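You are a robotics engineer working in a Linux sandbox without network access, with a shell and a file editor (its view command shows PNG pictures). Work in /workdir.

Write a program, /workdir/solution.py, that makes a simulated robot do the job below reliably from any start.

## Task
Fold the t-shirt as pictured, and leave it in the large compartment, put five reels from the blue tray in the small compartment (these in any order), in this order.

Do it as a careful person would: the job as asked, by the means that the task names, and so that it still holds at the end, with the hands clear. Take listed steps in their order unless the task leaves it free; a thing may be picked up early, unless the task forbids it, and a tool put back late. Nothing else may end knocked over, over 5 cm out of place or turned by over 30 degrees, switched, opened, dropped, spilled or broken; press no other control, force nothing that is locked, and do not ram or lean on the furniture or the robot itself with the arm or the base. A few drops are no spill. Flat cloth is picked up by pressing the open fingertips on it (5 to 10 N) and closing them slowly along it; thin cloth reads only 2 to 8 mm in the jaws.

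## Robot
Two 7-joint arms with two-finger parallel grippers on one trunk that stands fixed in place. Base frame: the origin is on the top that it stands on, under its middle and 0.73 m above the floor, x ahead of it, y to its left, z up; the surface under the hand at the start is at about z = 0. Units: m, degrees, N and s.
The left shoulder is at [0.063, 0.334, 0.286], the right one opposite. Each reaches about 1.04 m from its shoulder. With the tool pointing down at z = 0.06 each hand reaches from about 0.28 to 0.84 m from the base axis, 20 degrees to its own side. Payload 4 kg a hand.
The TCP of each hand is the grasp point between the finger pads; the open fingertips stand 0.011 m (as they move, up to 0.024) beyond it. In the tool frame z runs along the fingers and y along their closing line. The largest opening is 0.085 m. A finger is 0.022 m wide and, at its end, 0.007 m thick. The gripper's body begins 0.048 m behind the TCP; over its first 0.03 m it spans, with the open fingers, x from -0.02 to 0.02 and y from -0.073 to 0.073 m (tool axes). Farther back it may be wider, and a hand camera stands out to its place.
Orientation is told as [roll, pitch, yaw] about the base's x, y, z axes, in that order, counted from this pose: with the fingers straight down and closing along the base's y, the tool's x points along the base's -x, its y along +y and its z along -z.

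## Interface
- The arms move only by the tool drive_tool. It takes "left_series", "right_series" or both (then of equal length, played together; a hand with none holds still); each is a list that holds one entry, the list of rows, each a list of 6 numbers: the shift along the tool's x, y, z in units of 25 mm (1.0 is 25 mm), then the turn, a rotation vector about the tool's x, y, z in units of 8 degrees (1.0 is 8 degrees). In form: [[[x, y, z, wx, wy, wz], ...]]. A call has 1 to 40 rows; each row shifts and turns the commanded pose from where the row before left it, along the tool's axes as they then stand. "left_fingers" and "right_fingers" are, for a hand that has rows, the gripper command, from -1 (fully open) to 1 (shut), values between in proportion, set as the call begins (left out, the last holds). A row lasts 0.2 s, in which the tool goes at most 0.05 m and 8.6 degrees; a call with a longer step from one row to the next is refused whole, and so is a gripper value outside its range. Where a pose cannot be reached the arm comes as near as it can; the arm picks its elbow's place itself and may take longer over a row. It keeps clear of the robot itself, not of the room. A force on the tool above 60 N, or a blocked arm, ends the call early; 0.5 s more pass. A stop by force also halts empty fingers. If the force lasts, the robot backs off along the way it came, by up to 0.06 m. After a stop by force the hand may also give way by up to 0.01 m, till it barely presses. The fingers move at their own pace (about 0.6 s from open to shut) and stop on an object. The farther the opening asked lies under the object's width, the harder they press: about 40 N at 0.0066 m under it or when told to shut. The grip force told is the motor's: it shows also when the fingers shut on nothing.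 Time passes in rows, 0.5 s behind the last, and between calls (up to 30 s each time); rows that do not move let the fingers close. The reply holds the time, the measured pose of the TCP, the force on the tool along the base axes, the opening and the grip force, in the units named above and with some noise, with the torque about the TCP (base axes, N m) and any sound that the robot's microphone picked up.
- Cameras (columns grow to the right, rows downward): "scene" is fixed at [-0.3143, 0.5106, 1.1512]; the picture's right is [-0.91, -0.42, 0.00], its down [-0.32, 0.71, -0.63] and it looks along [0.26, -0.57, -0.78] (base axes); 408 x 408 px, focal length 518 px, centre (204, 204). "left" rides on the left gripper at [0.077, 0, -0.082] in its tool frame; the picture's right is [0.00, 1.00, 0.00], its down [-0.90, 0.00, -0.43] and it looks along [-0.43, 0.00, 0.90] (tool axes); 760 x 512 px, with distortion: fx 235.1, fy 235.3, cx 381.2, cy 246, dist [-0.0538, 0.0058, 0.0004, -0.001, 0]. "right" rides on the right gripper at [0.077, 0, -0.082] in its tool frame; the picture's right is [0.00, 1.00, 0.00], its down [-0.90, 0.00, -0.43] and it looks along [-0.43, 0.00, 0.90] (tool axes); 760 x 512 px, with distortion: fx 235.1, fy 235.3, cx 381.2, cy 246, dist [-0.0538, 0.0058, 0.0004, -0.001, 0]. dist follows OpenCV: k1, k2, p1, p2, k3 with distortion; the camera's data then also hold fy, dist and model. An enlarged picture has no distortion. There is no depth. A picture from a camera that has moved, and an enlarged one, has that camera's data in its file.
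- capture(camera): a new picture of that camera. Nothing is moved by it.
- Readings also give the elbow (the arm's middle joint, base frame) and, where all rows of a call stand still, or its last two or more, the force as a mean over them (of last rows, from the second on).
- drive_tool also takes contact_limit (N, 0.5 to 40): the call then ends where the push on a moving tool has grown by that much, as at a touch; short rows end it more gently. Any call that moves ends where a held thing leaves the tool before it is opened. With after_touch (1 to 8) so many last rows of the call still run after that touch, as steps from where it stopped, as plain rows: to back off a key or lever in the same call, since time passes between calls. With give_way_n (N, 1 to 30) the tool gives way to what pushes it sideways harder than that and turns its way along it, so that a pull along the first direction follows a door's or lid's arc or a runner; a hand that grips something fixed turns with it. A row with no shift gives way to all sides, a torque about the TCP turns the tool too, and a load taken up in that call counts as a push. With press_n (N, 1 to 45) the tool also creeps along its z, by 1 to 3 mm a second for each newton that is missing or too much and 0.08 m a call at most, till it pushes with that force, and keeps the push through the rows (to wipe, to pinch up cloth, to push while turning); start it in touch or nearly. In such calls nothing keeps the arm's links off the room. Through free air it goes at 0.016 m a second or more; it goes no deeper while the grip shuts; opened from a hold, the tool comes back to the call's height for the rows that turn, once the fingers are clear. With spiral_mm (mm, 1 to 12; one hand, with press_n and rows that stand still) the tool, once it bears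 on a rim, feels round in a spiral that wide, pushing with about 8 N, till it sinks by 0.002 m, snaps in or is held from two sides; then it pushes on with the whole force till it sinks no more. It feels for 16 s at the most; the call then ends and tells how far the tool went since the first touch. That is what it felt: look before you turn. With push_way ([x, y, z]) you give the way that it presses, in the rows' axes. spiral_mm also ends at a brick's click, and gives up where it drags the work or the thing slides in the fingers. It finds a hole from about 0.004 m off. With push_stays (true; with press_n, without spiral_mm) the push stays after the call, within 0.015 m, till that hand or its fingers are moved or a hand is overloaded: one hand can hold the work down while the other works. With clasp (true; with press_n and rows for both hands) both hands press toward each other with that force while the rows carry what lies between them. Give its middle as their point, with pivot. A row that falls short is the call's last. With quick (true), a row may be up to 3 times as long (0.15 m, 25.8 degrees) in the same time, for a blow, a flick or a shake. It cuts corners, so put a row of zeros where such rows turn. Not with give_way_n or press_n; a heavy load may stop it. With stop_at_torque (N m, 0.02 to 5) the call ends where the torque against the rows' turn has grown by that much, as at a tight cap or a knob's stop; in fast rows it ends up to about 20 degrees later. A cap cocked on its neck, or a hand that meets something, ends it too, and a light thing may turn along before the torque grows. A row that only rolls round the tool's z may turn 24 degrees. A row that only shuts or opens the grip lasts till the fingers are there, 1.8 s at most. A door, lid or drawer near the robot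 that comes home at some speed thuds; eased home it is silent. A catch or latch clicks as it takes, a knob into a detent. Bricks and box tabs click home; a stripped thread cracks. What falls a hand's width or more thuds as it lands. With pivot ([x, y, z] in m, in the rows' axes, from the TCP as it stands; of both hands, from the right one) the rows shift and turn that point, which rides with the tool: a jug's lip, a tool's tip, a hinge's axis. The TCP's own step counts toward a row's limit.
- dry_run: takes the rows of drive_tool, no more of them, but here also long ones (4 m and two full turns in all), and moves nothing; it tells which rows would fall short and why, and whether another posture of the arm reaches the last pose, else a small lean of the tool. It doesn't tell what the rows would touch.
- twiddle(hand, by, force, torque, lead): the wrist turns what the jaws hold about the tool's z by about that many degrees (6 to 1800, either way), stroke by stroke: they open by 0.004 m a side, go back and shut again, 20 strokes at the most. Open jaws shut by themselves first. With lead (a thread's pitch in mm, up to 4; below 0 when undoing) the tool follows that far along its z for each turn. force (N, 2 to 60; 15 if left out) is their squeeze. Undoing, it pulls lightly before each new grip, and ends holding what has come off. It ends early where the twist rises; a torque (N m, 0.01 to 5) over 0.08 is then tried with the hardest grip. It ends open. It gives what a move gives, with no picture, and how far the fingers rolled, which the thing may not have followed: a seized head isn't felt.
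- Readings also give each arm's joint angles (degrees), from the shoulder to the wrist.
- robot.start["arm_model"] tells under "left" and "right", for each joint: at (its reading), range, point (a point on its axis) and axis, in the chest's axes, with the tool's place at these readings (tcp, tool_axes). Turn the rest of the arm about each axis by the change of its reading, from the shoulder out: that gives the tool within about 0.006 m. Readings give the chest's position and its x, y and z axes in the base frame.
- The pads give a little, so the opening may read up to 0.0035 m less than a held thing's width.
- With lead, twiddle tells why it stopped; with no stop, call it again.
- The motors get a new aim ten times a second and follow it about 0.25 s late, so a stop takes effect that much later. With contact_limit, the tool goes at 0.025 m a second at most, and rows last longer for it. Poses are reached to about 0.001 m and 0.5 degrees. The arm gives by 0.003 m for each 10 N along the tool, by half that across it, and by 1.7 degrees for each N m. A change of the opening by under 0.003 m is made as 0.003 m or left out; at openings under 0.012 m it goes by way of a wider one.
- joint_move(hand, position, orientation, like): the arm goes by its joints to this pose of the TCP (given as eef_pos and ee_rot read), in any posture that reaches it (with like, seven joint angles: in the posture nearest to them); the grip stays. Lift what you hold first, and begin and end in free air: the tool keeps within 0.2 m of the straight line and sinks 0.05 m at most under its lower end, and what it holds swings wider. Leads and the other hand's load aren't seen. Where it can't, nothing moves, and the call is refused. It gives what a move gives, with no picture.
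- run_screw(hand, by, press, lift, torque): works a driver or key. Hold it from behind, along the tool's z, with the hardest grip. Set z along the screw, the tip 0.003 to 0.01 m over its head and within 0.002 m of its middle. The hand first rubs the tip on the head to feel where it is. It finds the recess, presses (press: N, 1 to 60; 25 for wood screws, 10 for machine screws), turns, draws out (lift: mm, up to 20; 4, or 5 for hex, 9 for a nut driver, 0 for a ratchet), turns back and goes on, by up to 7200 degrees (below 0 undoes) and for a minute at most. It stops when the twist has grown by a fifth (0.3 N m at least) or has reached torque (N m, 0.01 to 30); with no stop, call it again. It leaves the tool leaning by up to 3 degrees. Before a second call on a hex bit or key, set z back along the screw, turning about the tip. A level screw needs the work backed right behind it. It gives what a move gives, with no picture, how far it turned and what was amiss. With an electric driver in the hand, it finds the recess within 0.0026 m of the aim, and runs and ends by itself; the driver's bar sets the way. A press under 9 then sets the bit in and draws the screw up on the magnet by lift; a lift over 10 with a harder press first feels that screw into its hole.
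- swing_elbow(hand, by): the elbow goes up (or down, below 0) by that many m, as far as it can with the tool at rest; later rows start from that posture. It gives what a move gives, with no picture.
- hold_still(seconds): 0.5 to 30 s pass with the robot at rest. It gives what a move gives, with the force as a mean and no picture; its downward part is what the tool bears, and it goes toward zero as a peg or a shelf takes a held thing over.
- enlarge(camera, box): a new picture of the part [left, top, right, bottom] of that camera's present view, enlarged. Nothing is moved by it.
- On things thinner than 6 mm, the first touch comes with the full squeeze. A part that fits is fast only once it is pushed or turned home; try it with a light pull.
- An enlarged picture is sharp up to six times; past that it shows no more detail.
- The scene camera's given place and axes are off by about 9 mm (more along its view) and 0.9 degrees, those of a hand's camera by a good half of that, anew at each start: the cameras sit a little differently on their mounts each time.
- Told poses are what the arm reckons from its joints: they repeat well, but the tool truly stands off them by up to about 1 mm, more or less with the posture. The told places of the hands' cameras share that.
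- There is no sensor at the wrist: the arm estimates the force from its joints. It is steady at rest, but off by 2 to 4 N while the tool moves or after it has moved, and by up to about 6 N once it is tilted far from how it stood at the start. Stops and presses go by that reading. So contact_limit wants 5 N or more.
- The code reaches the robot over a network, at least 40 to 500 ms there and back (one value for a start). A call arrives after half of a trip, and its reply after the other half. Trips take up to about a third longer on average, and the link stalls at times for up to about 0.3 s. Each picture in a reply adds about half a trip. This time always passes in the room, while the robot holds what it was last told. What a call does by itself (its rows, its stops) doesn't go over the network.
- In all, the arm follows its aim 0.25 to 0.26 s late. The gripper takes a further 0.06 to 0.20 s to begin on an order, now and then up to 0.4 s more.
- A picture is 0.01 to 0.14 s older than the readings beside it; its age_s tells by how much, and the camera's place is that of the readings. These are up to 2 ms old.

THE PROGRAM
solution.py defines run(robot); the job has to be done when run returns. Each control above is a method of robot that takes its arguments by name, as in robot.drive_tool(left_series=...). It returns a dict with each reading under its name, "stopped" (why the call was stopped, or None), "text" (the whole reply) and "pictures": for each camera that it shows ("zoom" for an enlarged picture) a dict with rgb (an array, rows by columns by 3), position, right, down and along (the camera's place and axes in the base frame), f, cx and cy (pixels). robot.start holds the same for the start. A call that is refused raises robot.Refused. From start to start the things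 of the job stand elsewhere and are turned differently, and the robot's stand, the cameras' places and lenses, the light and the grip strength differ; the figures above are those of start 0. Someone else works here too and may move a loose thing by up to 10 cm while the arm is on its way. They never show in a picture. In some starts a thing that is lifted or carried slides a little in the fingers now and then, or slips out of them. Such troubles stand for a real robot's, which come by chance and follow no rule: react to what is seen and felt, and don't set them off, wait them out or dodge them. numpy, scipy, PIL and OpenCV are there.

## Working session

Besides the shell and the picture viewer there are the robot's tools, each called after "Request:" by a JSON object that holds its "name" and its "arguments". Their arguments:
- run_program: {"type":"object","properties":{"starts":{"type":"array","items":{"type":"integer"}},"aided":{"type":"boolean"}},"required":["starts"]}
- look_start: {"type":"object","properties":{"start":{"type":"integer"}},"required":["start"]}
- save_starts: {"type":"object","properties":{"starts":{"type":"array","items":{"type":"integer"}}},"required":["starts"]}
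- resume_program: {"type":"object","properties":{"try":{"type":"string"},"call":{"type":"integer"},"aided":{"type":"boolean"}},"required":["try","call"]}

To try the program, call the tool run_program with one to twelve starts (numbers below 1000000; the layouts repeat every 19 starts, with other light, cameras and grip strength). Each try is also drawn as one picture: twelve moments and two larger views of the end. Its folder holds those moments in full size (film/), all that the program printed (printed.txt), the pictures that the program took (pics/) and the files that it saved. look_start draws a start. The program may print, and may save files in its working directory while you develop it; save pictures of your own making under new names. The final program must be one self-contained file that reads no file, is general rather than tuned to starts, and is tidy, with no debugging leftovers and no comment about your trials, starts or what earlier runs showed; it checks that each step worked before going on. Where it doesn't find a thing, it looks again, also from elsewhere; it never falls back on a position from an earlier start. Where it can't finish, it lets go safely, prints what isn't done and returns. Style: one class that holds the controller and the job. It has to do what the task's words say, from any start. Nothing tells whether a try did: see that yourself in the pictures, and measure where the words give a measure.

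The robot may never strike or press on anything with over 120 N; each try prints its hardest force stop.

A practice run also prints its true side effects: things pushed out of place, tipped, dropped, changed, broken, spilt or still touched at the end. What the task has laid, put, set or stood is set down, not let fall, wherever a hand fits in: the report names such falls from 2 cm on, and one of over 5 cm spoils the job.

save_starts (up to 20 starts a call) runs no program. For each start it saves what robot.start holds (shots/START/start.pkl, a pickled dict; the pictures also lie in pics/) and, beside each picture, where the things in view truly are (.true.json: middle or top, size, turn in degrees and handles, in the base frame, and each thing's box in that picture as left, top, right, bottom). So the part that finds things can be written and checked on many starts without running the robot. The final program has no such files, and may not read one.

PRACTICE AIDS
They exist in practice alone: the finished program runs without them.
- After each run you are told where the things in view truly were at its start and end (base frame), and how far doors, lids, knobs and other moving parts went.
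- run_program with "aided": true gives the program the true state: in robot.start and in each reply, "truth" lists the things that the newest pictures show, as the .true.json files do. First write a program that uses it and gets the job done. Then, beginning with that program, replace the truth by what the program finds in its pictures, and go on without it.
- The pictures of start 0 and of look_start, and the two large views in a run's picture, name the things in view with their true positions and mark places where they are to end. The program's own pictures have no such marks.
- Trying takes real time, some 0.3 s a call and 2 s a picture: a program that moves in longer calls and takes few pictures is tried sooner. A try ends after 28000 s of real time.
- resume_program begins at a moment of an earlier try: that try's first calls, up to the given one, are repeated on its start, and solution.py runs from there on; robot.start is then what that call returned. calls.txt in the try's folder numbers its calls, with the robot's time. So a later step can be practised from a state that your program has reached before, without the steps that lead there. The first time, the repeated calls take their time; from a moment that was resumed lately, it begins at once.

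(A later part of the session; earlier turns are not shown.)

```bash
cd /workdir && cat src/16_shirt.py src/50_motion.py src/55_posture.py src/60_look.py
```

```text
# ---------------------------------------------------------------- seeing the shirt
# The shirt's own frame begins in the middle of its hem; x runs to the collar, y to the left.

HEM_HALF, LENGTH = 0.16, 0.435
SLEEVE_TIP = (0.32, 0.247)
LEFT_HALF = [(0.0, HEM_HALF), (0.257, HEM_HALF), (0.25, 0.213), SLEEVE_TIP, (0.39, 0.137), (0.422, 0.064),
             (LENGTH, 0.052), (0.42, 0.02)]
RIGHT_HALF = [(x, -y) for x, y in LEFT_HALF[::-1]]
WHOLE = LEFT_HALF + RIGHT_HALF + LEFT_HALF[:1]
HEM = [(0.12, -HEM_HALF), (0.0, -HEM_HALF), (0.0, HEM_HALF), (0.12, HEM_HALF)]
SHOULDERS = {1: [(0.2, HEM_HALF)] + LEFT_HALF[1:] + RIGHT_HALF[:4],
             -1: LEFT_HALF[-4:] + RIGHT_HALF[:-1] + [(0.2, -HEM_HALF)]}
PRINT_AREA = 0.003                  # of the pale print on its front
PACKET = (0.22, 0.18)               # its length and width when folded


def shirt_in(cam, z=0.003):
    """The shirt in a picture: its region, its border with the outward normals, and its print."""
    view = top_view(cam, (0.0, WALL, -0.75, 0.42), z)
    red, blue = np.moveaxis(view.tint, -1, 0)
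    pink = view.seen & (red > 0.06) & (red < 0.75) & (blue + 0.4 * red > 0.36) & (blue > 0.6 * red + 0.05)
    pink = largest(opened(pink, 3))
    if pink.sum() < 2000:
        return None
    pale = (red < -0.06) & (red > -0.28) & (blue > 0.12) & (view.light > 1.1 * np.median(view.light[pink]))
    mask = ndimage.binary_fill_holes(largest(closed(pink | pale & closed(pink, 30), 2)))
    cells = max(cv2.findContours(mask.astype(np.uint8), cv2.RETR_EXTERNAL, cv2.CHAIN_APPROX_NONE)[0], key=len)[:, 0]
    border = view.xy[cells[:, 1], cells[:, 0]]
    step = np.roll(border, -6, axis=0) - np.roll(border, 6, axis=0)
    normals = np.c_[step[:, 1], -step[:, 0]] / np.maximum(np.linalg.norm(step, axis=1, keepdims=True), 1e-9)
    clear = sample(view, view.seen, border + 0.004 * normals) > 0.5
    return SimpleNamespace(view=view, mask=mask, border=border[clear][::2], normals=normals[clear][::2],
                           middle=view.xy[mask].mean(0), pale=opened(pale, 2))


def chain(corners):
    """Points every 5 mm along a clockwise chain of corners, with their outward normals."""
    points, normals = [], []
    for a, b in zip(np.array(corners[:-1]), np.array(corners[1:])):
        count = max(int(np.linalg.norm(b - a) / 0.005), 1)
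        points += [a + (b - a) * (k + 0.5) / count for k in range(count)]
        normals += [left_of(unit(b - a))] * count
    return np.array(points), np.array(normals)


def settle(shirt, corners, pose):
    """Draw a part of the shirt's pattern onto its border. Returns the pose and the share that fits."""
    points, normals = chain(corners)
    tree = cKDTree(np.c_[shirt.border, 0.015 * shirt.normals])
    for reach in (0.025, 0.018, 0.014, 0.011, 0.01):
        here, outward = placed(pose, points), placed((0, 0, pose[2]), normals)
        distance, index = tree.query(np.c_[here, 0.015 * outward])
        near = distance < reach
        if near.sum() < 10:
            return pose, 0.0
        lever = here - pose[:2]
        rows = np.c_[outward, np.radians(lever[:, 0] * outward[:, 1] - lever[:, 1] * outward[:, 0])][near]
        gaps = np.sum((shirt.border[index] - here) * outward, 1)[near]
        pose = pose + np.linalg.solve(rows.T @ rows + np.diag([0.1, 0.1, 1e-7]), rows.T @ gaps)
    return pose, near.mean()


def match(shirt, corners):
    """The pose at which a part of the shirt's pattern fits its border best, and the share that fits."""
    points, normals = chain(corners)
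    middle, votes = points.mean(0), []
    for angle in range(-180, 180, 4):
        i, j = np.nonzero(placed((0, 0, angle), normals) @ shirt.normals[::2].T > 0.96)
        spots = shirt.border[::2][j] - placed((0, 0, angle), points - middle)[i]
        counts, x, y = np.histogram2d(*spots.T, bins=(100, 150), range=((-0.1, 0.7), (-0.75, 0.45)))
        counts = ndimage.gaussian_filter(counts, 0.8)
        a, b = np.unravel_index(np.argmax(counts), counts.shape)
        votes.append((counts[a, b], np.r_[placed((x[a] + 0.004, y[b] + 0.004, angle), -middle), angle]))
    votes.sort(key=lambda vote: -vote[0])
    return max((settle(shirt, corners, pose) for _, pose in votes[:14]), key=lambda fit: fit[1])


def tip_near(shirt, guess, way, radius):
    """The point of the border within this radius that lies farthest this way."""
    near = shirt.border[np.linalg.norm(shirt.border - guess, axis=1) < radius]
    if not len(near):
        raise Failed("a corner of the shirt is not where it should be")
    return near[np.argmax(near @ way)]


def bite(shirt, tip, depth=0.017):
    """The point this deep in the cloth from one of its tips."""
    cloth = shirt.view.xy[shirt.mask]
    return tip + depth * unit(cloth[np.linalg.norm(cloth - tip, axis=1) < 0.04].mean(0) - tip)


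def print_share(shirt, pose, start, end):
    """How much of the print shows on the shirt's middle line, from start to end."""
    x, y = own(pose, shirt.view.xy[shirt.pale]).T
    return np.sum((x > start) & (x < end) & (np.abs(y) < 0.06)) * shirt.view.res ** 2 / PRINT_AREA


def extent(shirt, pose, starts, way):
    """How far the cloth goes this way from points on it; all in the frame of that pose."""
    steps = np.arange(0, 0.5, 0.001)
    points = placed(pose, np.array(starts, float)[:, None] + steps[:, None] * np.array(way))
    return steps[np.argmin(sample(shirt.view, shirt.mask, points) > 0.5, axis=1)]


def oblong(shirt, pose, length):
    """Measure a folded shirt that lies about at this pose and is about this long.

    Returns its pose (the middle of its near end), its widths from near to far, and where
    it begins and ends along lines from its right side to its left.
    """
    along, across = np.linspace(0.02, length - 0.03, 9), np.linspace(-0.068, 0.068, 9)
    for _ in range(3):
        left, right = (extent(shirt, pose, np.c_[along, 0 * along], (0, s)) for s in (1, -1))
        slope, shift = least_squares(lambda k: k[0] * along + k[1] - (left - right) / 2, [0.0, 0.0],
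                                     loss="soft_l1", f_scale=0.002).x
        pose = np.r_[placed(pose, (0, shift)), pose[2] + np.degrees(np.arctan(slope))]
        near, far = (length / 2 + s * extent(shirt, pose, np.c_[0 * across + length / 2, across], (s, 0))
                     for s in (-1, 1))
        start = np.median(near)
        pose = np.r_[placed(pose, (start, 0)), pose[2]]
    return SimpleNamespace(pose=pose, widths=left + right, near=near - start, far=far - start)


class Packer:
    """The controller and the job."""

    def __init__(self, robot):
        self.robot = robot
        self.state = robot.start
        self.models = robot.start["arm_model"]
        self.chest = np.array(robot.start["chest position"])
        self.shut = dict.fromkeys(HANDS, False)
        self.mounts, self.wood = {}, {}
        self.place, self.home = {}, {}      # where the leaflet and the kit tray are, and belong
        self.reels = []

    # ------------------------------------------------------------ arm model

    def pose(self, hand):
        return np.array(self.state[hand + "_eef_pos"]), rpy(*self.state[hand + "_ee_rot"])

    def gap(self, hand):
        return self.state[hand + "_finger_gap"]

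    def tips(self, hand):
        position, rot = self.pose(hand)
        return position + TIPS * rot[:, 2]

    def holds(self, hand):
        return self.shut[hand] and self.gap(hand) > 0.001

    def base(self, hand):
        return np.array(self.models[hand]["point"][0][:2]) + self.chest[:2]

    def forward(self, hand, joints):
        """TCP, tool axes, and the points and axes of the joints."""
        model = self.models[hand]
        rot, shift = np.eye(3), self.chest.copy()
        points, axes = [], []
        for point, axis, zero, angle in zip(model["point"], model["axis"], model["at"], joints):
            points.append(rot @ point + shift)
            axes.append(rot @ axis)
            rot = rot @ turn(axis, angle - zero)
            shift = points[-1] - rot @ point
        return (rot @ model["tcp"] + shift, rot @ np.transpose(model["tool_axes"]),
                np.array(points), np.array(axes))

    def shortfall(self, hand, poses):
        """How far (m) the arm would stay off the worst of these poses, taken in turn."""
        joints = np.array(self.state[hand + "_joint angles"], float)
        low, high = np.transpose(self.models[hand]["range"]) + [[2.0], [-2.0]]
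        worst = 0.0
        for position, rot in poses:
            for _ in range(6):
                tcp, axes, points, hinges = self.forward(hand, joints)
                error = np.r_[position - tcp, 0.3 * rotvec(rot @ axes.T)]
                if np.linalg.norm(error) < 0.002:
                    break
                jac = np.vstack([np.cross(hinges, tcp - points).T, 0.3 * hinges.T])
                inverse = jac.T @ np.linalg.inv(jac @ jac.T + 3e-4 * np.eye(6))
                elbow_up = np.eye(7)[2] * np.radians(-0.15 * joints[2])
                step = inverse @ error + (np.eye(7) - inverse @ jac) @ elbow_up
                joints = np.clip(joints + np.clip(np.degrees(step), -25, 25), low, high)
            worst = max(worst, np.linalg.norm(error))
        return worst

    # ------------------------------------------------------------ motion

    @staticmethod
    def between(start, end, long_way=False):
        """A function 0..1 -> pose from start to end, with the length and the angle of that way."""
        (p0, r0), (p1, r1) = start, end
        axis = np.cross(r0[:, 2], r1[:, 2])
        lean = np.degrees(np.arctan2(np.linalg.norm(axis), r0[:, 2] @ r1[:, 2]))
        axis = unit(axis)
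        rest = (turn(axis, lean) @ r0).T @ r1
        spin = np.degrees(np.arctan2(rest[1, 0], rest[0, 0]))
        if long_way:
            spin -= np.copysign(360, spin)

        def pose(t):
            return p0 + t * (p1 - p0), turn(axis, t * lean) @ r0 @ turn(UP, t * spin)
        return pose, np.linalg.norm(p1 - p0), np.hypot(lean, spin)

    def best_way(self, hand, position, rot, either=True, via=()):
        """The waypoint for a pose with the least turn that the wrist allows, and its shortfall."""
        start = self.pose(hand)
        before = []
        for point in via:
            before.append((np.asarray(point, float), start[1]))
        start = before[-1] if before else start
        position = np.asarray(position, float)
        options = [(position, r, long_way) for long_way in (False, True)
                   for r in ([rot, rot @ turn(UP, 180)] if either else [rot])]
        ways = [self.between(start, option[:2], option[2]) for option in options]
        best = None
        for index in np.argsort([way[2] for way in ways]):
            pose, length, angle = ways[index]
            steps = int(max(length / 0.08, angle / 20)) + 1
            short = self.shortfall(hand, before + [pose(t) for t in np.linspace(0, 1, steps + 1)[1:]])
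            if best is None or short < best[1] - 0.01:
                best = options[index], short
            if short < 0.006:
                break
        return best

    def call(self, name, **arguments):
        try:
            self.state = getattr(self.robot, name)(**arguments)
        except self.robot.Refused as refusal:
            raise Failed(f"{name} was refused: {refusal}")
        return self.state

    def drive(self, paths, speed=0.2, spin=40.0, gaps=None, rest=0, **options):
        """Take the hands through their waypoints together. Returns why it stopped early, or None.

        A waypoint is a position, or (position, tool axes), or (position, tool axes, long way round).
        """
        legs = {}
        for hand, waypoints in paths.items():
            last, legs[hand] = self.pose(hand), []
            for waypoint in waypoints:
                if not isinstance(waypoint, tuple):
                    waypoint = (waypoint, last[1])
                end = (np.asarray(waypoint[0], float), waypoint[1])
                legs[hand].append(self.between(last, end, *waypoint[2:]))
                last = end
        times = {hand: np.array([max(length / speed, angle / spin, 1e-3) for _, length, angle in leg])
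                 for hand, leg in legs.items()}
        if len({len(t) for t in times.values()}) == 1:
            times = dict.fromkeys(times, np.max(list(times.values()), axis=0))
        count = int(np.ceil(max(t.sum() for t in times.values()) / 0.2))
        rows = {}
        for hand, leg in legs.items():
            ends = np.r_[0, np.cumsum(times[hand])]
            marks = np.interp(np.linspace(0, ends[-1], count + 1), ends, np.arange(len(ends)))
            poses = [leg[i][0](m - i) for m in marks for i in [min(int(m), len(leg) - 1)]]
            if min(wall_room(*pose) for pose in poses) < min(wall_room(*poses[0]), 0.0) - 0.004:
                raise Failed(f"the {hand} hand would touch the wall")
            rows[hand] = [np.r_[r0.T @ (p1 - p0) / 0.025, np.degrees(rotvec(r0.T @ r1)) / 8].tolist()
                          for (p0, r0), (p1, r1) in zip(poses, poses[1:])] + [[0.0] * 6] * rest
        if speed > 0.24 or spin > 42:
            options["quick"] = True
        for hand, gap in (gaps or {}).items():
            options[hand + "_fingers"] = self.finger_command(hand, gap)
        for first in range(0, count + rest, 40):
            series = {hand + "_series": [r[first:first + 40]] for hand, r in rows.items()}
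            if self.call("drive_tool", **series, **options)["stopped"]:
                return self.state["stopped"]
        return None

    def move(self, paths, *pace, **options):
        """The same, for a way on which nothing should stop the hands."""
        stopped = self.drive(paths, *pace, **options)
        if stopped:
            raise Failed(stopped)
        for hand, waypoints in paths.items():
            goal = waypoints[-1][0] if isinstance(waypoints[-1], tuple) else waypoints[-1]
            if np.linalg.norm(self.pose(hand)[0] - goal) > 0.02:
                raise Failed(f"the {hand} hand fell short of its goal")

    def finger_command(self, hand, gap):
        self.shut[hand] = gap == 0
        return float(np.clip(1 - 2 * gap / OPEN, -1, 1))

    def jaws(self, gaps, rows=1, **options):
        """Set the openings with the arms at rest."""
        for hand, gap in gaps.items():
            options[hand + "_series"] = [[[0.0] * 6] * rows]
            options[hand + "_fingers"] = self.finger_command(hand, gap)
        self.call("drive_tool", **options)

    def strain(self, hand, tcp, along):
        """How far (m) the wrist lies outside its easy room, for fingers pointing these ways."""
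        wrist = tcp - WRIST * along
        flat = wrist[..., :2] - self.base(hand)
        radius = np.linalg.norm(flat, axis=-1)
        rise = wrist[..., 2] - self.chest[2]
        span = np.hypot(radius, rise)
        bend = np.arccos(np.clip((span ** 2 + FOREARM ** 2 - UPPER_ARM ** 2) / (2 * span * FOREARM), -1, 1))
        slope = np.arctan2(rise, radius) - bend
        outward = np.sum(along[..., :2] * flat, axis=-1) / radius
        kink = np.degrees(np.arccos(np.clip(outward * np.cos(slope) + along[..., 2] * np.sin(slope), -1, 1)))
        excess = [0.22 - radius, 0.258 - span, span - 0.705, (kink - 108) / 200,
                  wrist[..., 0] - (WALL - 0.06), 0.14 - np.hypot(wrist[..., 0], wrist[..., 1])]
        return sum(np.maximum(e, 0) for e in excess)

    def easy(self, hand, tcp, closing, camera=None, lean=(0.0, 0.0), level=False):
        """A pose with the fingers as near to pointing down as the arm allows with ease.

        closing is the level closing line, camera the side on which the camera should ride,
        lean the wanted level part of the fingers' way. With level, both tips stay equally high.
        """
        tcp, closing = np.asarray(tcp, float), unit(closing[:2])
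        steps = np.arange(-0.9, 0.901, 0.03)
        across, lengthwise = np.meshgrid(steps, [0.0] if level else steps)
        flat = (across[..., None] * left_of(closing) + lengthwise[..., None] * closing).reshape(-1, 2)
        flat = flat[np.linalg.norm(flat, axis=1) < 0.95]
        along = np.c_[flat, -np.sqrt(1 - np.sum(flat ** 2, axis=1))]
        cost = np.sum((flat - lean) ** 2, axis=1) + 30 * self.strain(hand, tcp, along)
        rot = tool(along[np.argmin(cost)], at(closing, 0))
        if camera is None:
            camera = tcp[:2] - self.base(hand)
        rot = flip_if(rot, rot[:2, 0] @ np.asarray(camera)[:2] < 0)
        return tcp, rot

    def fingers_at(self, hand, xy, z, camera, lean=(0.0, 0.0), level=False):
        """An easy pose with the closed fingertips at this place and the camera on this side."""
        camera = np.asarray(camera, float)
        return with_tips_at(xy, z, self.easy(hand, at(xy, z + TIPS), left_of(camera), camera, lean, level)[1])

    def travel(self, goals, gaps=None, height=0.2):
        """Take empty hands to these poses, crossing the bench no lower than height."""
        paths = {}
        for hand, (position, rot) in goals.items():
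            here = self.pose(hand)[0]
            via = [at(here, max(here[2], height))]
            over = at(position, max(position[2], height))
            paths[hand] = via + [self.best_way(hand, over, rot, False, via)[0], np.asarray(position, float)]
        self.move(paths, 0.36, 75.0, gaps=gaps)

    def rest_pose(self, hand):
        return self.easy(hand, [0.33, 0.17 if hand == "left" else -0.52, 0.33], (0, 1), (-1, 0))

    def raise_elbow(self, hand):
        """Bring an elbow that has wandered to the side back over the arm."""
        joints = self.state[hand + "_joint angles"]
        if abs(joints[2]) < 45 and abs(joints[4]) < 100:
            return
        position, rot = self.pose(hand)
        swing = bearing(position[:2] - WRIST * rot[:2, 2] - self.base(hand))
        roll = (swing - bearing(rot[:, 0]) + 180) % 360 - 180
        like = [-SIDE[hand] * swing, 20.0, 0.0, 85.0, 0.0, 75.0, SIDE[hand] * roll]
        angles = Rotation.from_matrix(rot @ DOWN).as_euler("xyz", degrees=True)
        self.call("joint_move", hand=hand, position=position.tolist(), orientation=angles.tolist(),
                  like=[float(np.clip(a, -174, 174)) for a in like])

    def rest(self, *hands):
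        """Take empty hands to their own sides, high over the bench."""
        hands = hands or HANDS
        away = [hand for hand in hands if np.linalg.norm(self.pose(hand)[0] - self.rest_pose(hand)[0]) > 0.01]
        if away:
            self.travel({hand: self.rest_pose(hand) for hand in away}, height=0.15)
        for hand in hands:
            self.raise_elbow(hand)

    # ------------------------------------------------------------ looking

    def raw_picture(self, hand, box=None):
        reply = self.call("enlarge", camera=hand, box=box) if box else self.call("capture", camera=hand)
        return self.prepared(reply["pictures"]["zoom" if box else hand])

    @staticmethod
    def prepared(picture):
        cam = dict(picture, **{key: np.array(picture[key], float) for key in ("position", "right", "down", "along")})
        cam["free"] = free_of_gripper(cam)
        return cam

    def corrected(self, hand, cam):
        return dict(remounted(cam, self.mounts[hand]), wood=self.wood[hand],
                    tint=chroma(cam["rgb"], 0.7) - self.wood[hand])

    def picture(self, hand, box=None):
        return self.corrected(hand, self.raw_picture(hand, box))

    def survey(self):
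        """Look around with both hands: learn how the cameras sit, and find the rigid things."""
        self.travel({hand: self.rest_pose(hand) for hand in HANDS}, dict.fromkeys(HANDS, OPEN), 0.35)
        pictures = [(hand, self.raw_picture(hand)) for hand in HANDS]
        for x, out, z, side, lean in ((0.30, 0.02, 0.27, 125, (0.35, -0.25)), (0.36, -0.02, 0.36, 70, (-0.2, -0.3)),
                                      (0.28, 0.04, 0.25, 15, (0.1, 0.1)), (0.33, 0.0, 0.33, -40, (0.2, -0.35)),
                                      (0.30, 0.0, 0.33, 0, (0.3, 0.0))):
            paths = {}
            for hand, s in SIDE.items():
                camera = heading(-s * side)
                goal = self.easy(hand, [x, -0.2 + s * (0.3 + out), z], left_of(camera), camera, (lean[0], s * lean[1]))
                paths[hand] = [self.best_way(hand, *goal, False)[0]]
            self.move(paths, 0.3, 70)
            pictures += [(hand, self.raw_picture(hand)) for hand in HANDS]
        self.mounts = mount_offsets(pictures)
        for hand in HANDS:
            self.wood[hand] = np.median([wood_colour(cam) for h, cam in pictures if h == hand], axis=0)
        cams = [self.corrected(hand, cam) for hand, cam in pictures]
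        self.reels = reels_in(cams[2], (0.0, 0.5, -0.05, 0.38))
        for thing, y in ((LEAFLET, -0.25), (KIT_TRAY, -0.55)):
            if not self.spot(thing, cams[-2:]):
                self.look_for(thing, y)

    def spot(self, thing, cams):
        """Search these pictures for a rigid thing, and note its place."""
        pose, score = search(thing, cams)
        pose = refine(thing, cams, pose) if score > 0.6 else None
        if pose is not None:
            self.place[thing.name] = pose
        return pose is not None

    def look_for(self, thing, y):
        """Find a rigid thing that was last about at this y, looking from one place after another."""
        self.rest()
        for shift, z in ((0.0, 0.33), (0.15, 0.38), (-0.15, 0.38), (0.3, 0.35), (-0.3, 0.35)):
            there = float(np.clip(y + shift, -0.75, 0.15))
            hand = "left" if there > -0.2 else "right"
            self.travel({hand: self.easy(hand, [0.3, there, z], (0, 1), (1, 0), (0.3, 0))}, {hand: OPEN}, 0.33)
            found = self.spot(thing, [self.picture(hand)])
            self.rest(hand)
            if found:
                return
        raise Failed(f"the {thing.name} was not found")

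    def confirm(self, thing, hand):
        """Whether the hand's camera, where it is, sees the thing about at its noted place."""
        pose = refine(thing, [self.picture(hand)], self.place[thing.name])
        if pose is not None:
            self.place[thing.name] = pose
        return pose is not None

    def overview(self, hand="left", y=MIDDLE):
        """A picture of the middle of the bench from straight above."""
        self.travel({hand: (np.array([0.38, y, 0.40]), rpy(0, 5, 0))}, {hand: OPEN})
        return self.picture(hand, [140, 0, 620, 300])

    def see_shirt(self, z=0.003):
        """Clear the view and look at the shirt, whose edges are about at height z."""
        self.rest()
        for hand, y in (("left", MIDDLE), ("left", 0.05), ("right", -0.55)):
            shirt = shirt_in(self.overview(hand, y), z)
            if shirt:
                return shirt
            self.rest(hand)
        raise Failed("the shirt was not found")
```

```bash
cd /workdir && cat src/65_rigid.py src/70_spread.py
```

```text
    # ------------------------------------------------------------ sliding the leaflet and the kit tray

    def approach(self, thing, hand, standing, gap, height):
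        """Take the hand to where standing(pose) says, and make sure that the thing is still there."""
        for _ in range(4):
            before = self.place[thing.name]
            self.travel({hand: standing(before)}, {hand: gap}, height)
            if not self.confirm(thing, hand):
                self.look_for(thing, before[1])
            elif np.linalg.norm(self.place[thing.name][:2] - before[:2]) < 0.03:
                return self.place[thing.name]
        raise Failed(f"the {thing.name} is not where it was seen")

    @staticmethod
    def leaflet_grip(pose):
        """The grip on the leaflet's left edge, turned so little that the wrist keeps off the wall."""
        edge = placed(pose, on_panel(PANEL_HALF - 0.005, 0.095))
        frame = (0, 0, max(pose[2], -4.0))
        slope, right = placed(frame, on_panel(0, 1)), placed(frame, (0, -1, 0))
        rot = tool(right - 0.25 * slope, np.cross(right, slope))
        return edge, flip_if(rot, rot[2, 0] < 0)

    def slide_leaflet(self, hand, goal):
        """Slide the leaflet to a pose by its left edge. Returns where it stood."""
        def standing(pose):
            position, rot = self.leaflet_grip(pose)
            return position - 0.12 * rot[:, 2] + [-0.04, 0.0, 0.02], rot
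        goal = np.r_[goal[:2], max(goal[2], -4.0)]
        origin = None
        for _ in range(4):
            pose = self.approach(LEAFLET, hand, standing, 0.05, 0.3)
            origin = pose if origin is None else origin
            if np.linalg.norm(pose[:2] - goal[:2]) < 0.015 and abs(pose[2] - goal[2]) < 15:
                break
            position, rot = self.leaflet_grip(pose)
            self.move({hand: [(position - 0.05 * rot[:, 2], rot)]})
            self.drive({hand: [position]}, 0.05)
            self.jaws({hand: 0})
            if self.holds(hand):
                near, far = sorted((pose, goal), key=lambda p: -p[1])
                square = np.array([far[0], near[1] - 0.03, 0.0])
                way = [square, goal] if near[1] - far[1] > 0.05 else [goal]
                self.drive({hand: [self.leaflet_grip(p) for p in way]}, 0.12, 15)
                position, rot = self.pose(hand)
                angle = bearing(np.cross(UP, rot[:, 1]) * np.sign(np.cross(UP, rot[:, 1])[1])) - 90
                self.place["leaflet"] = np.r_[(position - self.leaflet_grip(np.r_[0, 0, angle])[0])[:2], angle]
            self.jaws({hand: 0.05})
            self.move({hand: [position - 0.06 * rot[:, 2], standing(self.place["leaflet"])]})
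            if self.confirm(LEAFLET, hand) and np.linalg.norm(self.place["leaflet"][:2] - goal[:2]) < 0.015:
                break
        else:
            raise Failed("the leaflet did not follow the hand")
        self.move({hand: [self.pose(hand)[0] + [-0.04, 0.0, 0.12]]})
        self.rest(hand)
        return origin

    def park_leaflet(self):
        """Slide the leaflet along the wall to the right, out of the way."""
        self.rest()
        self.home["leaflet"] = self.place["leaflet"]
        if self.place["leaflet"][1] > HAND_OVER[1]:
            self.home["leaflet"] = self.slide_leaflet("left", HAND_OVER)
        self.slide_leaflet("right", PARKED)

    def return_leaflet(self):
        self.rest()
        home = self.home["leaflet"]
        if self.place["leaflet"][1] < HAND_OVER[1] - 0.02:
            self.slide_leaflet("right", HAND_OVER if home[1] > HAND_OVER[1] else home)
        if home[1] > HAND_OVER[1]:
            self.slide_leaflet("left", home)

    def tray_grip(self, pose):
        """The right hand's grip on the kit tray's right wall."""
        ahead = heading(pose[2])
        return self.fingers_at("right", placed(pose, (LARGE, 0.002 - TRAY[1])), 0.01, ahead, level=True)

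    def slide_tray(self, goal):
        """Slide the kit tray to a pose, passing in front of the right arm's foot."""
        def standing(pose):
            return raised(self.tray_grip(pose), 0.16)
        for attempt in range(4):
            pose = self.approach(KIT_TRAY, "right", standing, 0.06, 0.2)
            self.home.setdefault("kit tray", pose)
            if np.linalg.norm(pose[:2] - goal[:2]) < 0.008 and abs(pose[2] - goal[2]) < 3:
                return
            grip = self.tray_grip(pose)
            self.move({"right": [raised(grip, 0.025)]}, gaps={"right": 0.018})
            if not self.drive({"right": [grip]}, contact_limit=10):
                self.jaws({"right": 0})
            if self.holds("right"):
                way = [goal]
                if (pose[1] < -0.5) != (goal[1] < -0.5):
                    way.insert(0, np.array([0.305, -0.53, 0.0]))
                if not self.drive({"right": [self.tray_grip(p) for p in way]}, 0.1, 15):
                    self.place["kit tray"] = goal
            self.jaws({"right": 0.018})
            self.move({"right": [raised(self.pose("right"), 0.05)]})
        raise Failed("the kit tray did not follow the hand")

    # ------------------------------------------------------------ taking hold of cloth

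    def pinch(self, grips, gap=0.032, height=0.1):
        """Press the open fingertips on the cloth and close them; the grips have the tips on the bench."""
        self.travel({hand: raised(grip, 0.03) for hand, grip in grips.items()}, dict.fromkeys(grips, gap), height)
        lows = {hand: raised(grip, 0.0005 + 0.008 * abs(grip[1][2, 0]) + 0.4 * gap * abs(grip[1][2, 1]))
                for hand, grip in grips.items()}
        for _ in grips:
            if not self.drive({hand: [low] for hand, low in lows.items()}, 0.05, contact_limit=20):
                break
            for hand in grips:
                push = self.state[hand + "_wrist_force"][2]
                if push > 15:
                    lows[hand] = raised(self.pose(hand), 0.0002 * (push - 10))
        else:
            self.drive({hand: [low] for hand, low in lows.items()}, 0.02)
        self.jaws(dict.fromkeys(grips, 0))
        self.check_hold(grips)

    def check_hold(self, hands):
        for hand in hands:
            if not self.holds(hand):
                raise Failed(f"the {hand} hand has no hold of the cloth")

    def carry(self, steps, speed=0.2, spin=40.0, **options):
        """Take cloth through these steps."""
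        self.move(together(steps), speed, spin, **options)
        self.check_hold(steps[0])

    def release(self, hands, stroke=(0.0, 0.0), gap=0.02):
        """Let cloth go, stroking its edge down along the way."""
        self.jaws(dict.fromkeys(hands, gap))
        self.move({hand: [self.pose(hand)[0] + at(stroke, 0.004), self.pose(hand)[0] + at(1.2 * np.array(stroke), 0.06)]
                   for hand in hands}, 0.12)

    def facing(self, centre, z, half, angle=0.0, lean=0.0):
        """Both hands at the ends of a level line, their cameras facing each other."""
        across = heading(90 + angle)
        return {hand: self.fingers_at(hand, np.array(centre) + s * half * across, z, -s * across, (lean, 0.0))
                for hand, s in SIDE.items()}

    def straight_up(self, hands, z):
        return {hand: self.fingers_at(hand, self.tips(hand)[:2], z, self.pose(hand)[1][:2, 0]) for hand in hands}

    # ------------------------------------------------------------ spreading the shirt

    def draw_out(self, hand):
        """Let the shirt hang from one hand, and lay it out along the wall as a rope."""
        s = SIDE[hand]
        start = -0.22 if hand == "left" else 0.04

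        def step(x, along, z):
            return {hand: self.fingers_at(hand, (x, start + s * along), z, (0, -s))}
        self.carry([self.straight_up([hand], max(0.3, self.tips(hand)[2])), step(0.47, 0.0, 0.54)], 0.28, 50, rest=2)
        self.carry([step(0.5, 0.35, 0.16), step(0.5, 0.55, 0.02)], 0.28, 50)

    def put_down_cloth(self):
        """After a miss or a slip: lay down what the hands still hold, clear of the trays."""
        holding = [hand for hand in HANDS if self.holds(hand)]
        empty = [hand for hand in HANDS if hand not in holding]
        if empty:
            self.move({hand: [raised(self.pose(hand), 0.05)] for hand in empty}, gaps=dict.fromkeys(empty, 0.03))
        if max((self.tips(hand)[2] for hand in holding), default=0.0) > 0.06:
            if empty:
                self.rest(*empty)
                self.draw_out(holding[0])
            else:
                half = np.linalg.norm(self.tips("left") - self.tips("right")) / 2
                self.carry([self.facing((0.45, MIDDLE), z, max(half, 0.13)) for z in (0.3, 0.05)])
        if holding:
            self.release(holding, gap=0.04)

    def first_hold(self, shirt):
        """Take the crumpled shirt at a place that stands out from it. Returns the hand."""
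        inner = ndimage.binary_erosion(shirt.mask, disc(14))
        points = shirt.view.xy[::8, ::8][inner[::8, ::8]]
        worth = np.linalg.norm(points - shirt.middle, axis=1) - 0.4 * np.linalg.norm(points - (0.33, MIDDLE), axis=1)
        tray = np.abs(own(self.place["kit tray"], points)) - TRAY[:2]
        worth -= np.abs(tray.max(1)) < 0.035
        for reel in self.reels:
            worth -= np.linalg.norm(points - reel, axis=1) < 0.07
        worth -= (points[:, 0] > 0.565) | (points[:, 0] < 0.15)
        point = points[np.argmax(worth + 0.02 * np.random.rand(len(points)))]
        point[0] = min(point[0], 0.565)
        hand = "left" if point[1] > -0.27 else "right"
        if hand == "right":
            self.rest()
        self.pinch({hand: self.fingers_at(hand, point, 0.0, (0, -SIDE[hand]), level=True)}, 0.04, 0.18)
        return hand

    def tip_grip(self, hand, shirt, tip):
        point = bite(shirt, tip)
        return self.fingers_at(hand, (min(point[0], 0.568), point[1]), 0.0, (0, -SIDE[hand]), level=True)

    def shake_out(self, shirt):
        """Hang the shirt from one lowest point after another, till the hands hold two far corners."""
        hand = self.first_hold(shirt)
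        for turns in range(5):
            other = HANDS[1 - HANDS.index(hand)]
            self.draw_out(hand)
            rope = shirt_in(self.overview(other))
            if rope is None:
                raise Failed("the shirt is out of sight")
            distances = np.linalg.norm(rope.border - self.tips(hand)[:2], axis=1)
            self.pinch({other: self.tip_grip(other, rope, rope.border[np.argmax(distances)])}, 0.036)
            if distances.max() > 0.44 or turns == 4:
                break
            self.release([hand], gap=0.04)
            self.rest(hand)
            hand = other
        self.lay_between()

    def lay_between(self):
        """Lift the shirt between both hands, and lay what hangs from them toward the robot."""
        half = min(np.linalg.norm(self.tips("left") - self.tips("right")) + 0.01, 0.46) / 2
        way = [self.facing((x, MIDDLE - 0.01), z, half) for x, z in
               ((0.38, 0.4), (0.24, 0.345), (0.27, 0.24), (0.48, 0.06), (0.56, 0.016))]
        self.carry([self.straight_up(HANDS, 0.2)] + way, 0.23)
        self.release(HANDS, gap=0.04)

    def take_sleeves(self, shirt, pose, side):
        """Take both sleeves' tips, one of which lies free on this side of the shirt."""
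        free, other = (placed(pose, (SLEEVE_TIP[0], s * SLEEVE_TIP[1])) for s in (side, -side))
        way = unit(free - placed(pose, (0.27, 0.0)))
        free = tip_near(shirt, free, way, 0.05)
        tips = sorted([free, tip_near(shirt, other, unit(other - free), 0.1)], key=lambda tip: -tip[1])
        self.rest()
        self.pinch({hand: self.tip_grip(hand, shirt, tip) for hand, tip in zip(HANDS, tips)}, 0.036)

    def take_hem(self, shirt, pose, radius=0.03, swapped=False):
        """Take the hem's corners, each with the hand of its side or with the other."""
        grips = {}
        for hand, s in SIDE.items():
            s = -s if swapped else s
            along, inward = heading(pose[2]), -s * heading(pose[2] + 90)
            corner = tip_near(shirt, placed(pose, (0.0, s * HEM_HALF)), -along - inward, radius)
            grips[hand] = self.fingers_at(hand, corner + 0.01 * along + 0.015 * inward, 0.0, inward, level=True)
        self.pinch(grips)

    def lay_by_hem(self, shirt, pose):
        """Hang the shirt from its hem, and lay it face down with the collar toward the wall."""
        shown = print_share(shirt, pose, 0.2, 0.35)
        face_up = shown > 0.45 or (shown < 0.01 and extent(shirt, pose, [(0.1, 0.0)], (1, 0))[0] < 0.26)
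        self.take_hem(shirt, pose)
        for _ in range(4):
            span = self.tips("left") - self.tips("right")
            half, angle = min(np.linalg.norm(span), 0.292) / 2, bearing(span) - 90
            angle = (angle + 180) % 360 - 180
            way = [self.straight_up(HANDS, max(0.13, self.tips("left")[2]))]
            way += [self.facing((0.41, MIDDLE + 0.0005 * a), 0.465, half, a)
                    for a in np.linspace(angle if abs(angle) > 30 else 0.0, 0.0, 1 + int(abs(angle) / 40))]
            if face_up:
                self.swap_hem(way, half)
                face_up = False
                continue
            way += [self.facing((x, MIDDLE), z, half, lean=lean) for x, z, lean in
                    ((0.595, 0.44, 0.45), (0.595, 0.4, 0.45), (0.525, 0.33, 0.3), (0.37, 0.18, 0.0))]
            self.carry(way, 0.22)
            seen = shirt_in(self.picture("left"))
            face_up = bool(seen) and np.sum(seen.pale & seen.mask) * seen.view.res ** 2 > 0.3 * PRINT_AREA
            if not face_up:
                break
        self.carry([self.facing((x, MIDDLE), z, half) for x, z in ((0.26, 0.08), (0.185, 0.018))])
        self.release(HANDS, gap=0.04)

    def swap_hem(self, way, half):
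        """Give the hanging shirt a quarter turn, lay it down, and take each corner with the other hand."""
        way = way + [self.facing((0.405, y), z, half, angle) for y, z, angle in
                     ((-0.19, 0.46, -45), (-0.22, 0.43, -90), (-0.22, 0.2, -90), (-0.04, 0.016, -90))]
        self.carry(way, 0.22)
        self.release(HANDS, gap=0.04)
        shirt = self.see_shirt()
        pose = settle(shirt, HEM, np.array([0.405, -0.025, -90.0]))[0]
        self.rest()
        self.take_hem(shirt, pose, 0.045, swapped=True)

    @staticmethod
    def lies_flat(shirt, pose):
        """Whether the shirt lies spread face down, where there is room to fold it."""
        pose, share = settle(shirt, WHOLE, pose)
        pattern = np.array(WHOLE, np.float32)
        beyond = max(-cv2.pointPolygonTest(pattern, point, True) for point in own(pose, shirt.border).tolist())
        sleeves = min(extent(shirt, pose, [(0.31, 0.0)], (0, s))[0] for s in (1, -1))
        return (share > 0.74 and beyond < 0.018 and sleeves > 0.185 and print_share(shirt, pose, 0.2, 0.35) < 0.3
                and 0.15 < pose[0] < 0.205 and abs(pose[1] - MIDDLE) < 0.03 and abs(pose[2]) < 7)

    def spread(self):
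        """Work the shirt from whatever state it is in until it lies flat. Returns its pose."""
        by_hem = by_sleeves = 0
        while self.state["time"] < PATIENCE:
            shirt = self.see_shirt()
            pose, share = match(shirt, HEM)
            hem_free = share > 0.85 and abs(pose[2]) < 45 and 0.14 < pose[0] < 0.5
            if hem_free and self.lies_flat(shirt, pose):
                return settle(shirt, WHOLE, pose)[0]
            fits = {side: match(shirt, corners) for side, corners in SHOULDERS.items()}
            side = max(fits, key=lambda s: fits[s][1])
            try:
                if hem_free and by_hem < 3:
                    by_hem += 1
                    self.lay_by_hem(shirt, pose)
                elif fits[side][1] > 0.6 and abs(fits[side][0][2]) > 90 and by_sleeves < 2:
                    by_sleeves += 1
                    self.take_sleeves(shirt, fits[side][0], side)
                    self.lay_between()
                else:
                    by_hem = by_sleeves = 0
                    self.shake_out(shirt)
            except Failed as trouble:
                self.recover(trouble)
        raise Failed("the shirt would not lie flat")

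    def recover(self, trouble):
        """Go on after a step with the cloth that did not work out."""
        print(f"Trying again: {trouble}")
        for _ in range(3):
            try:
                return self.put_down_cloth()
            except Failed:
                continue
        self.let_go()
```

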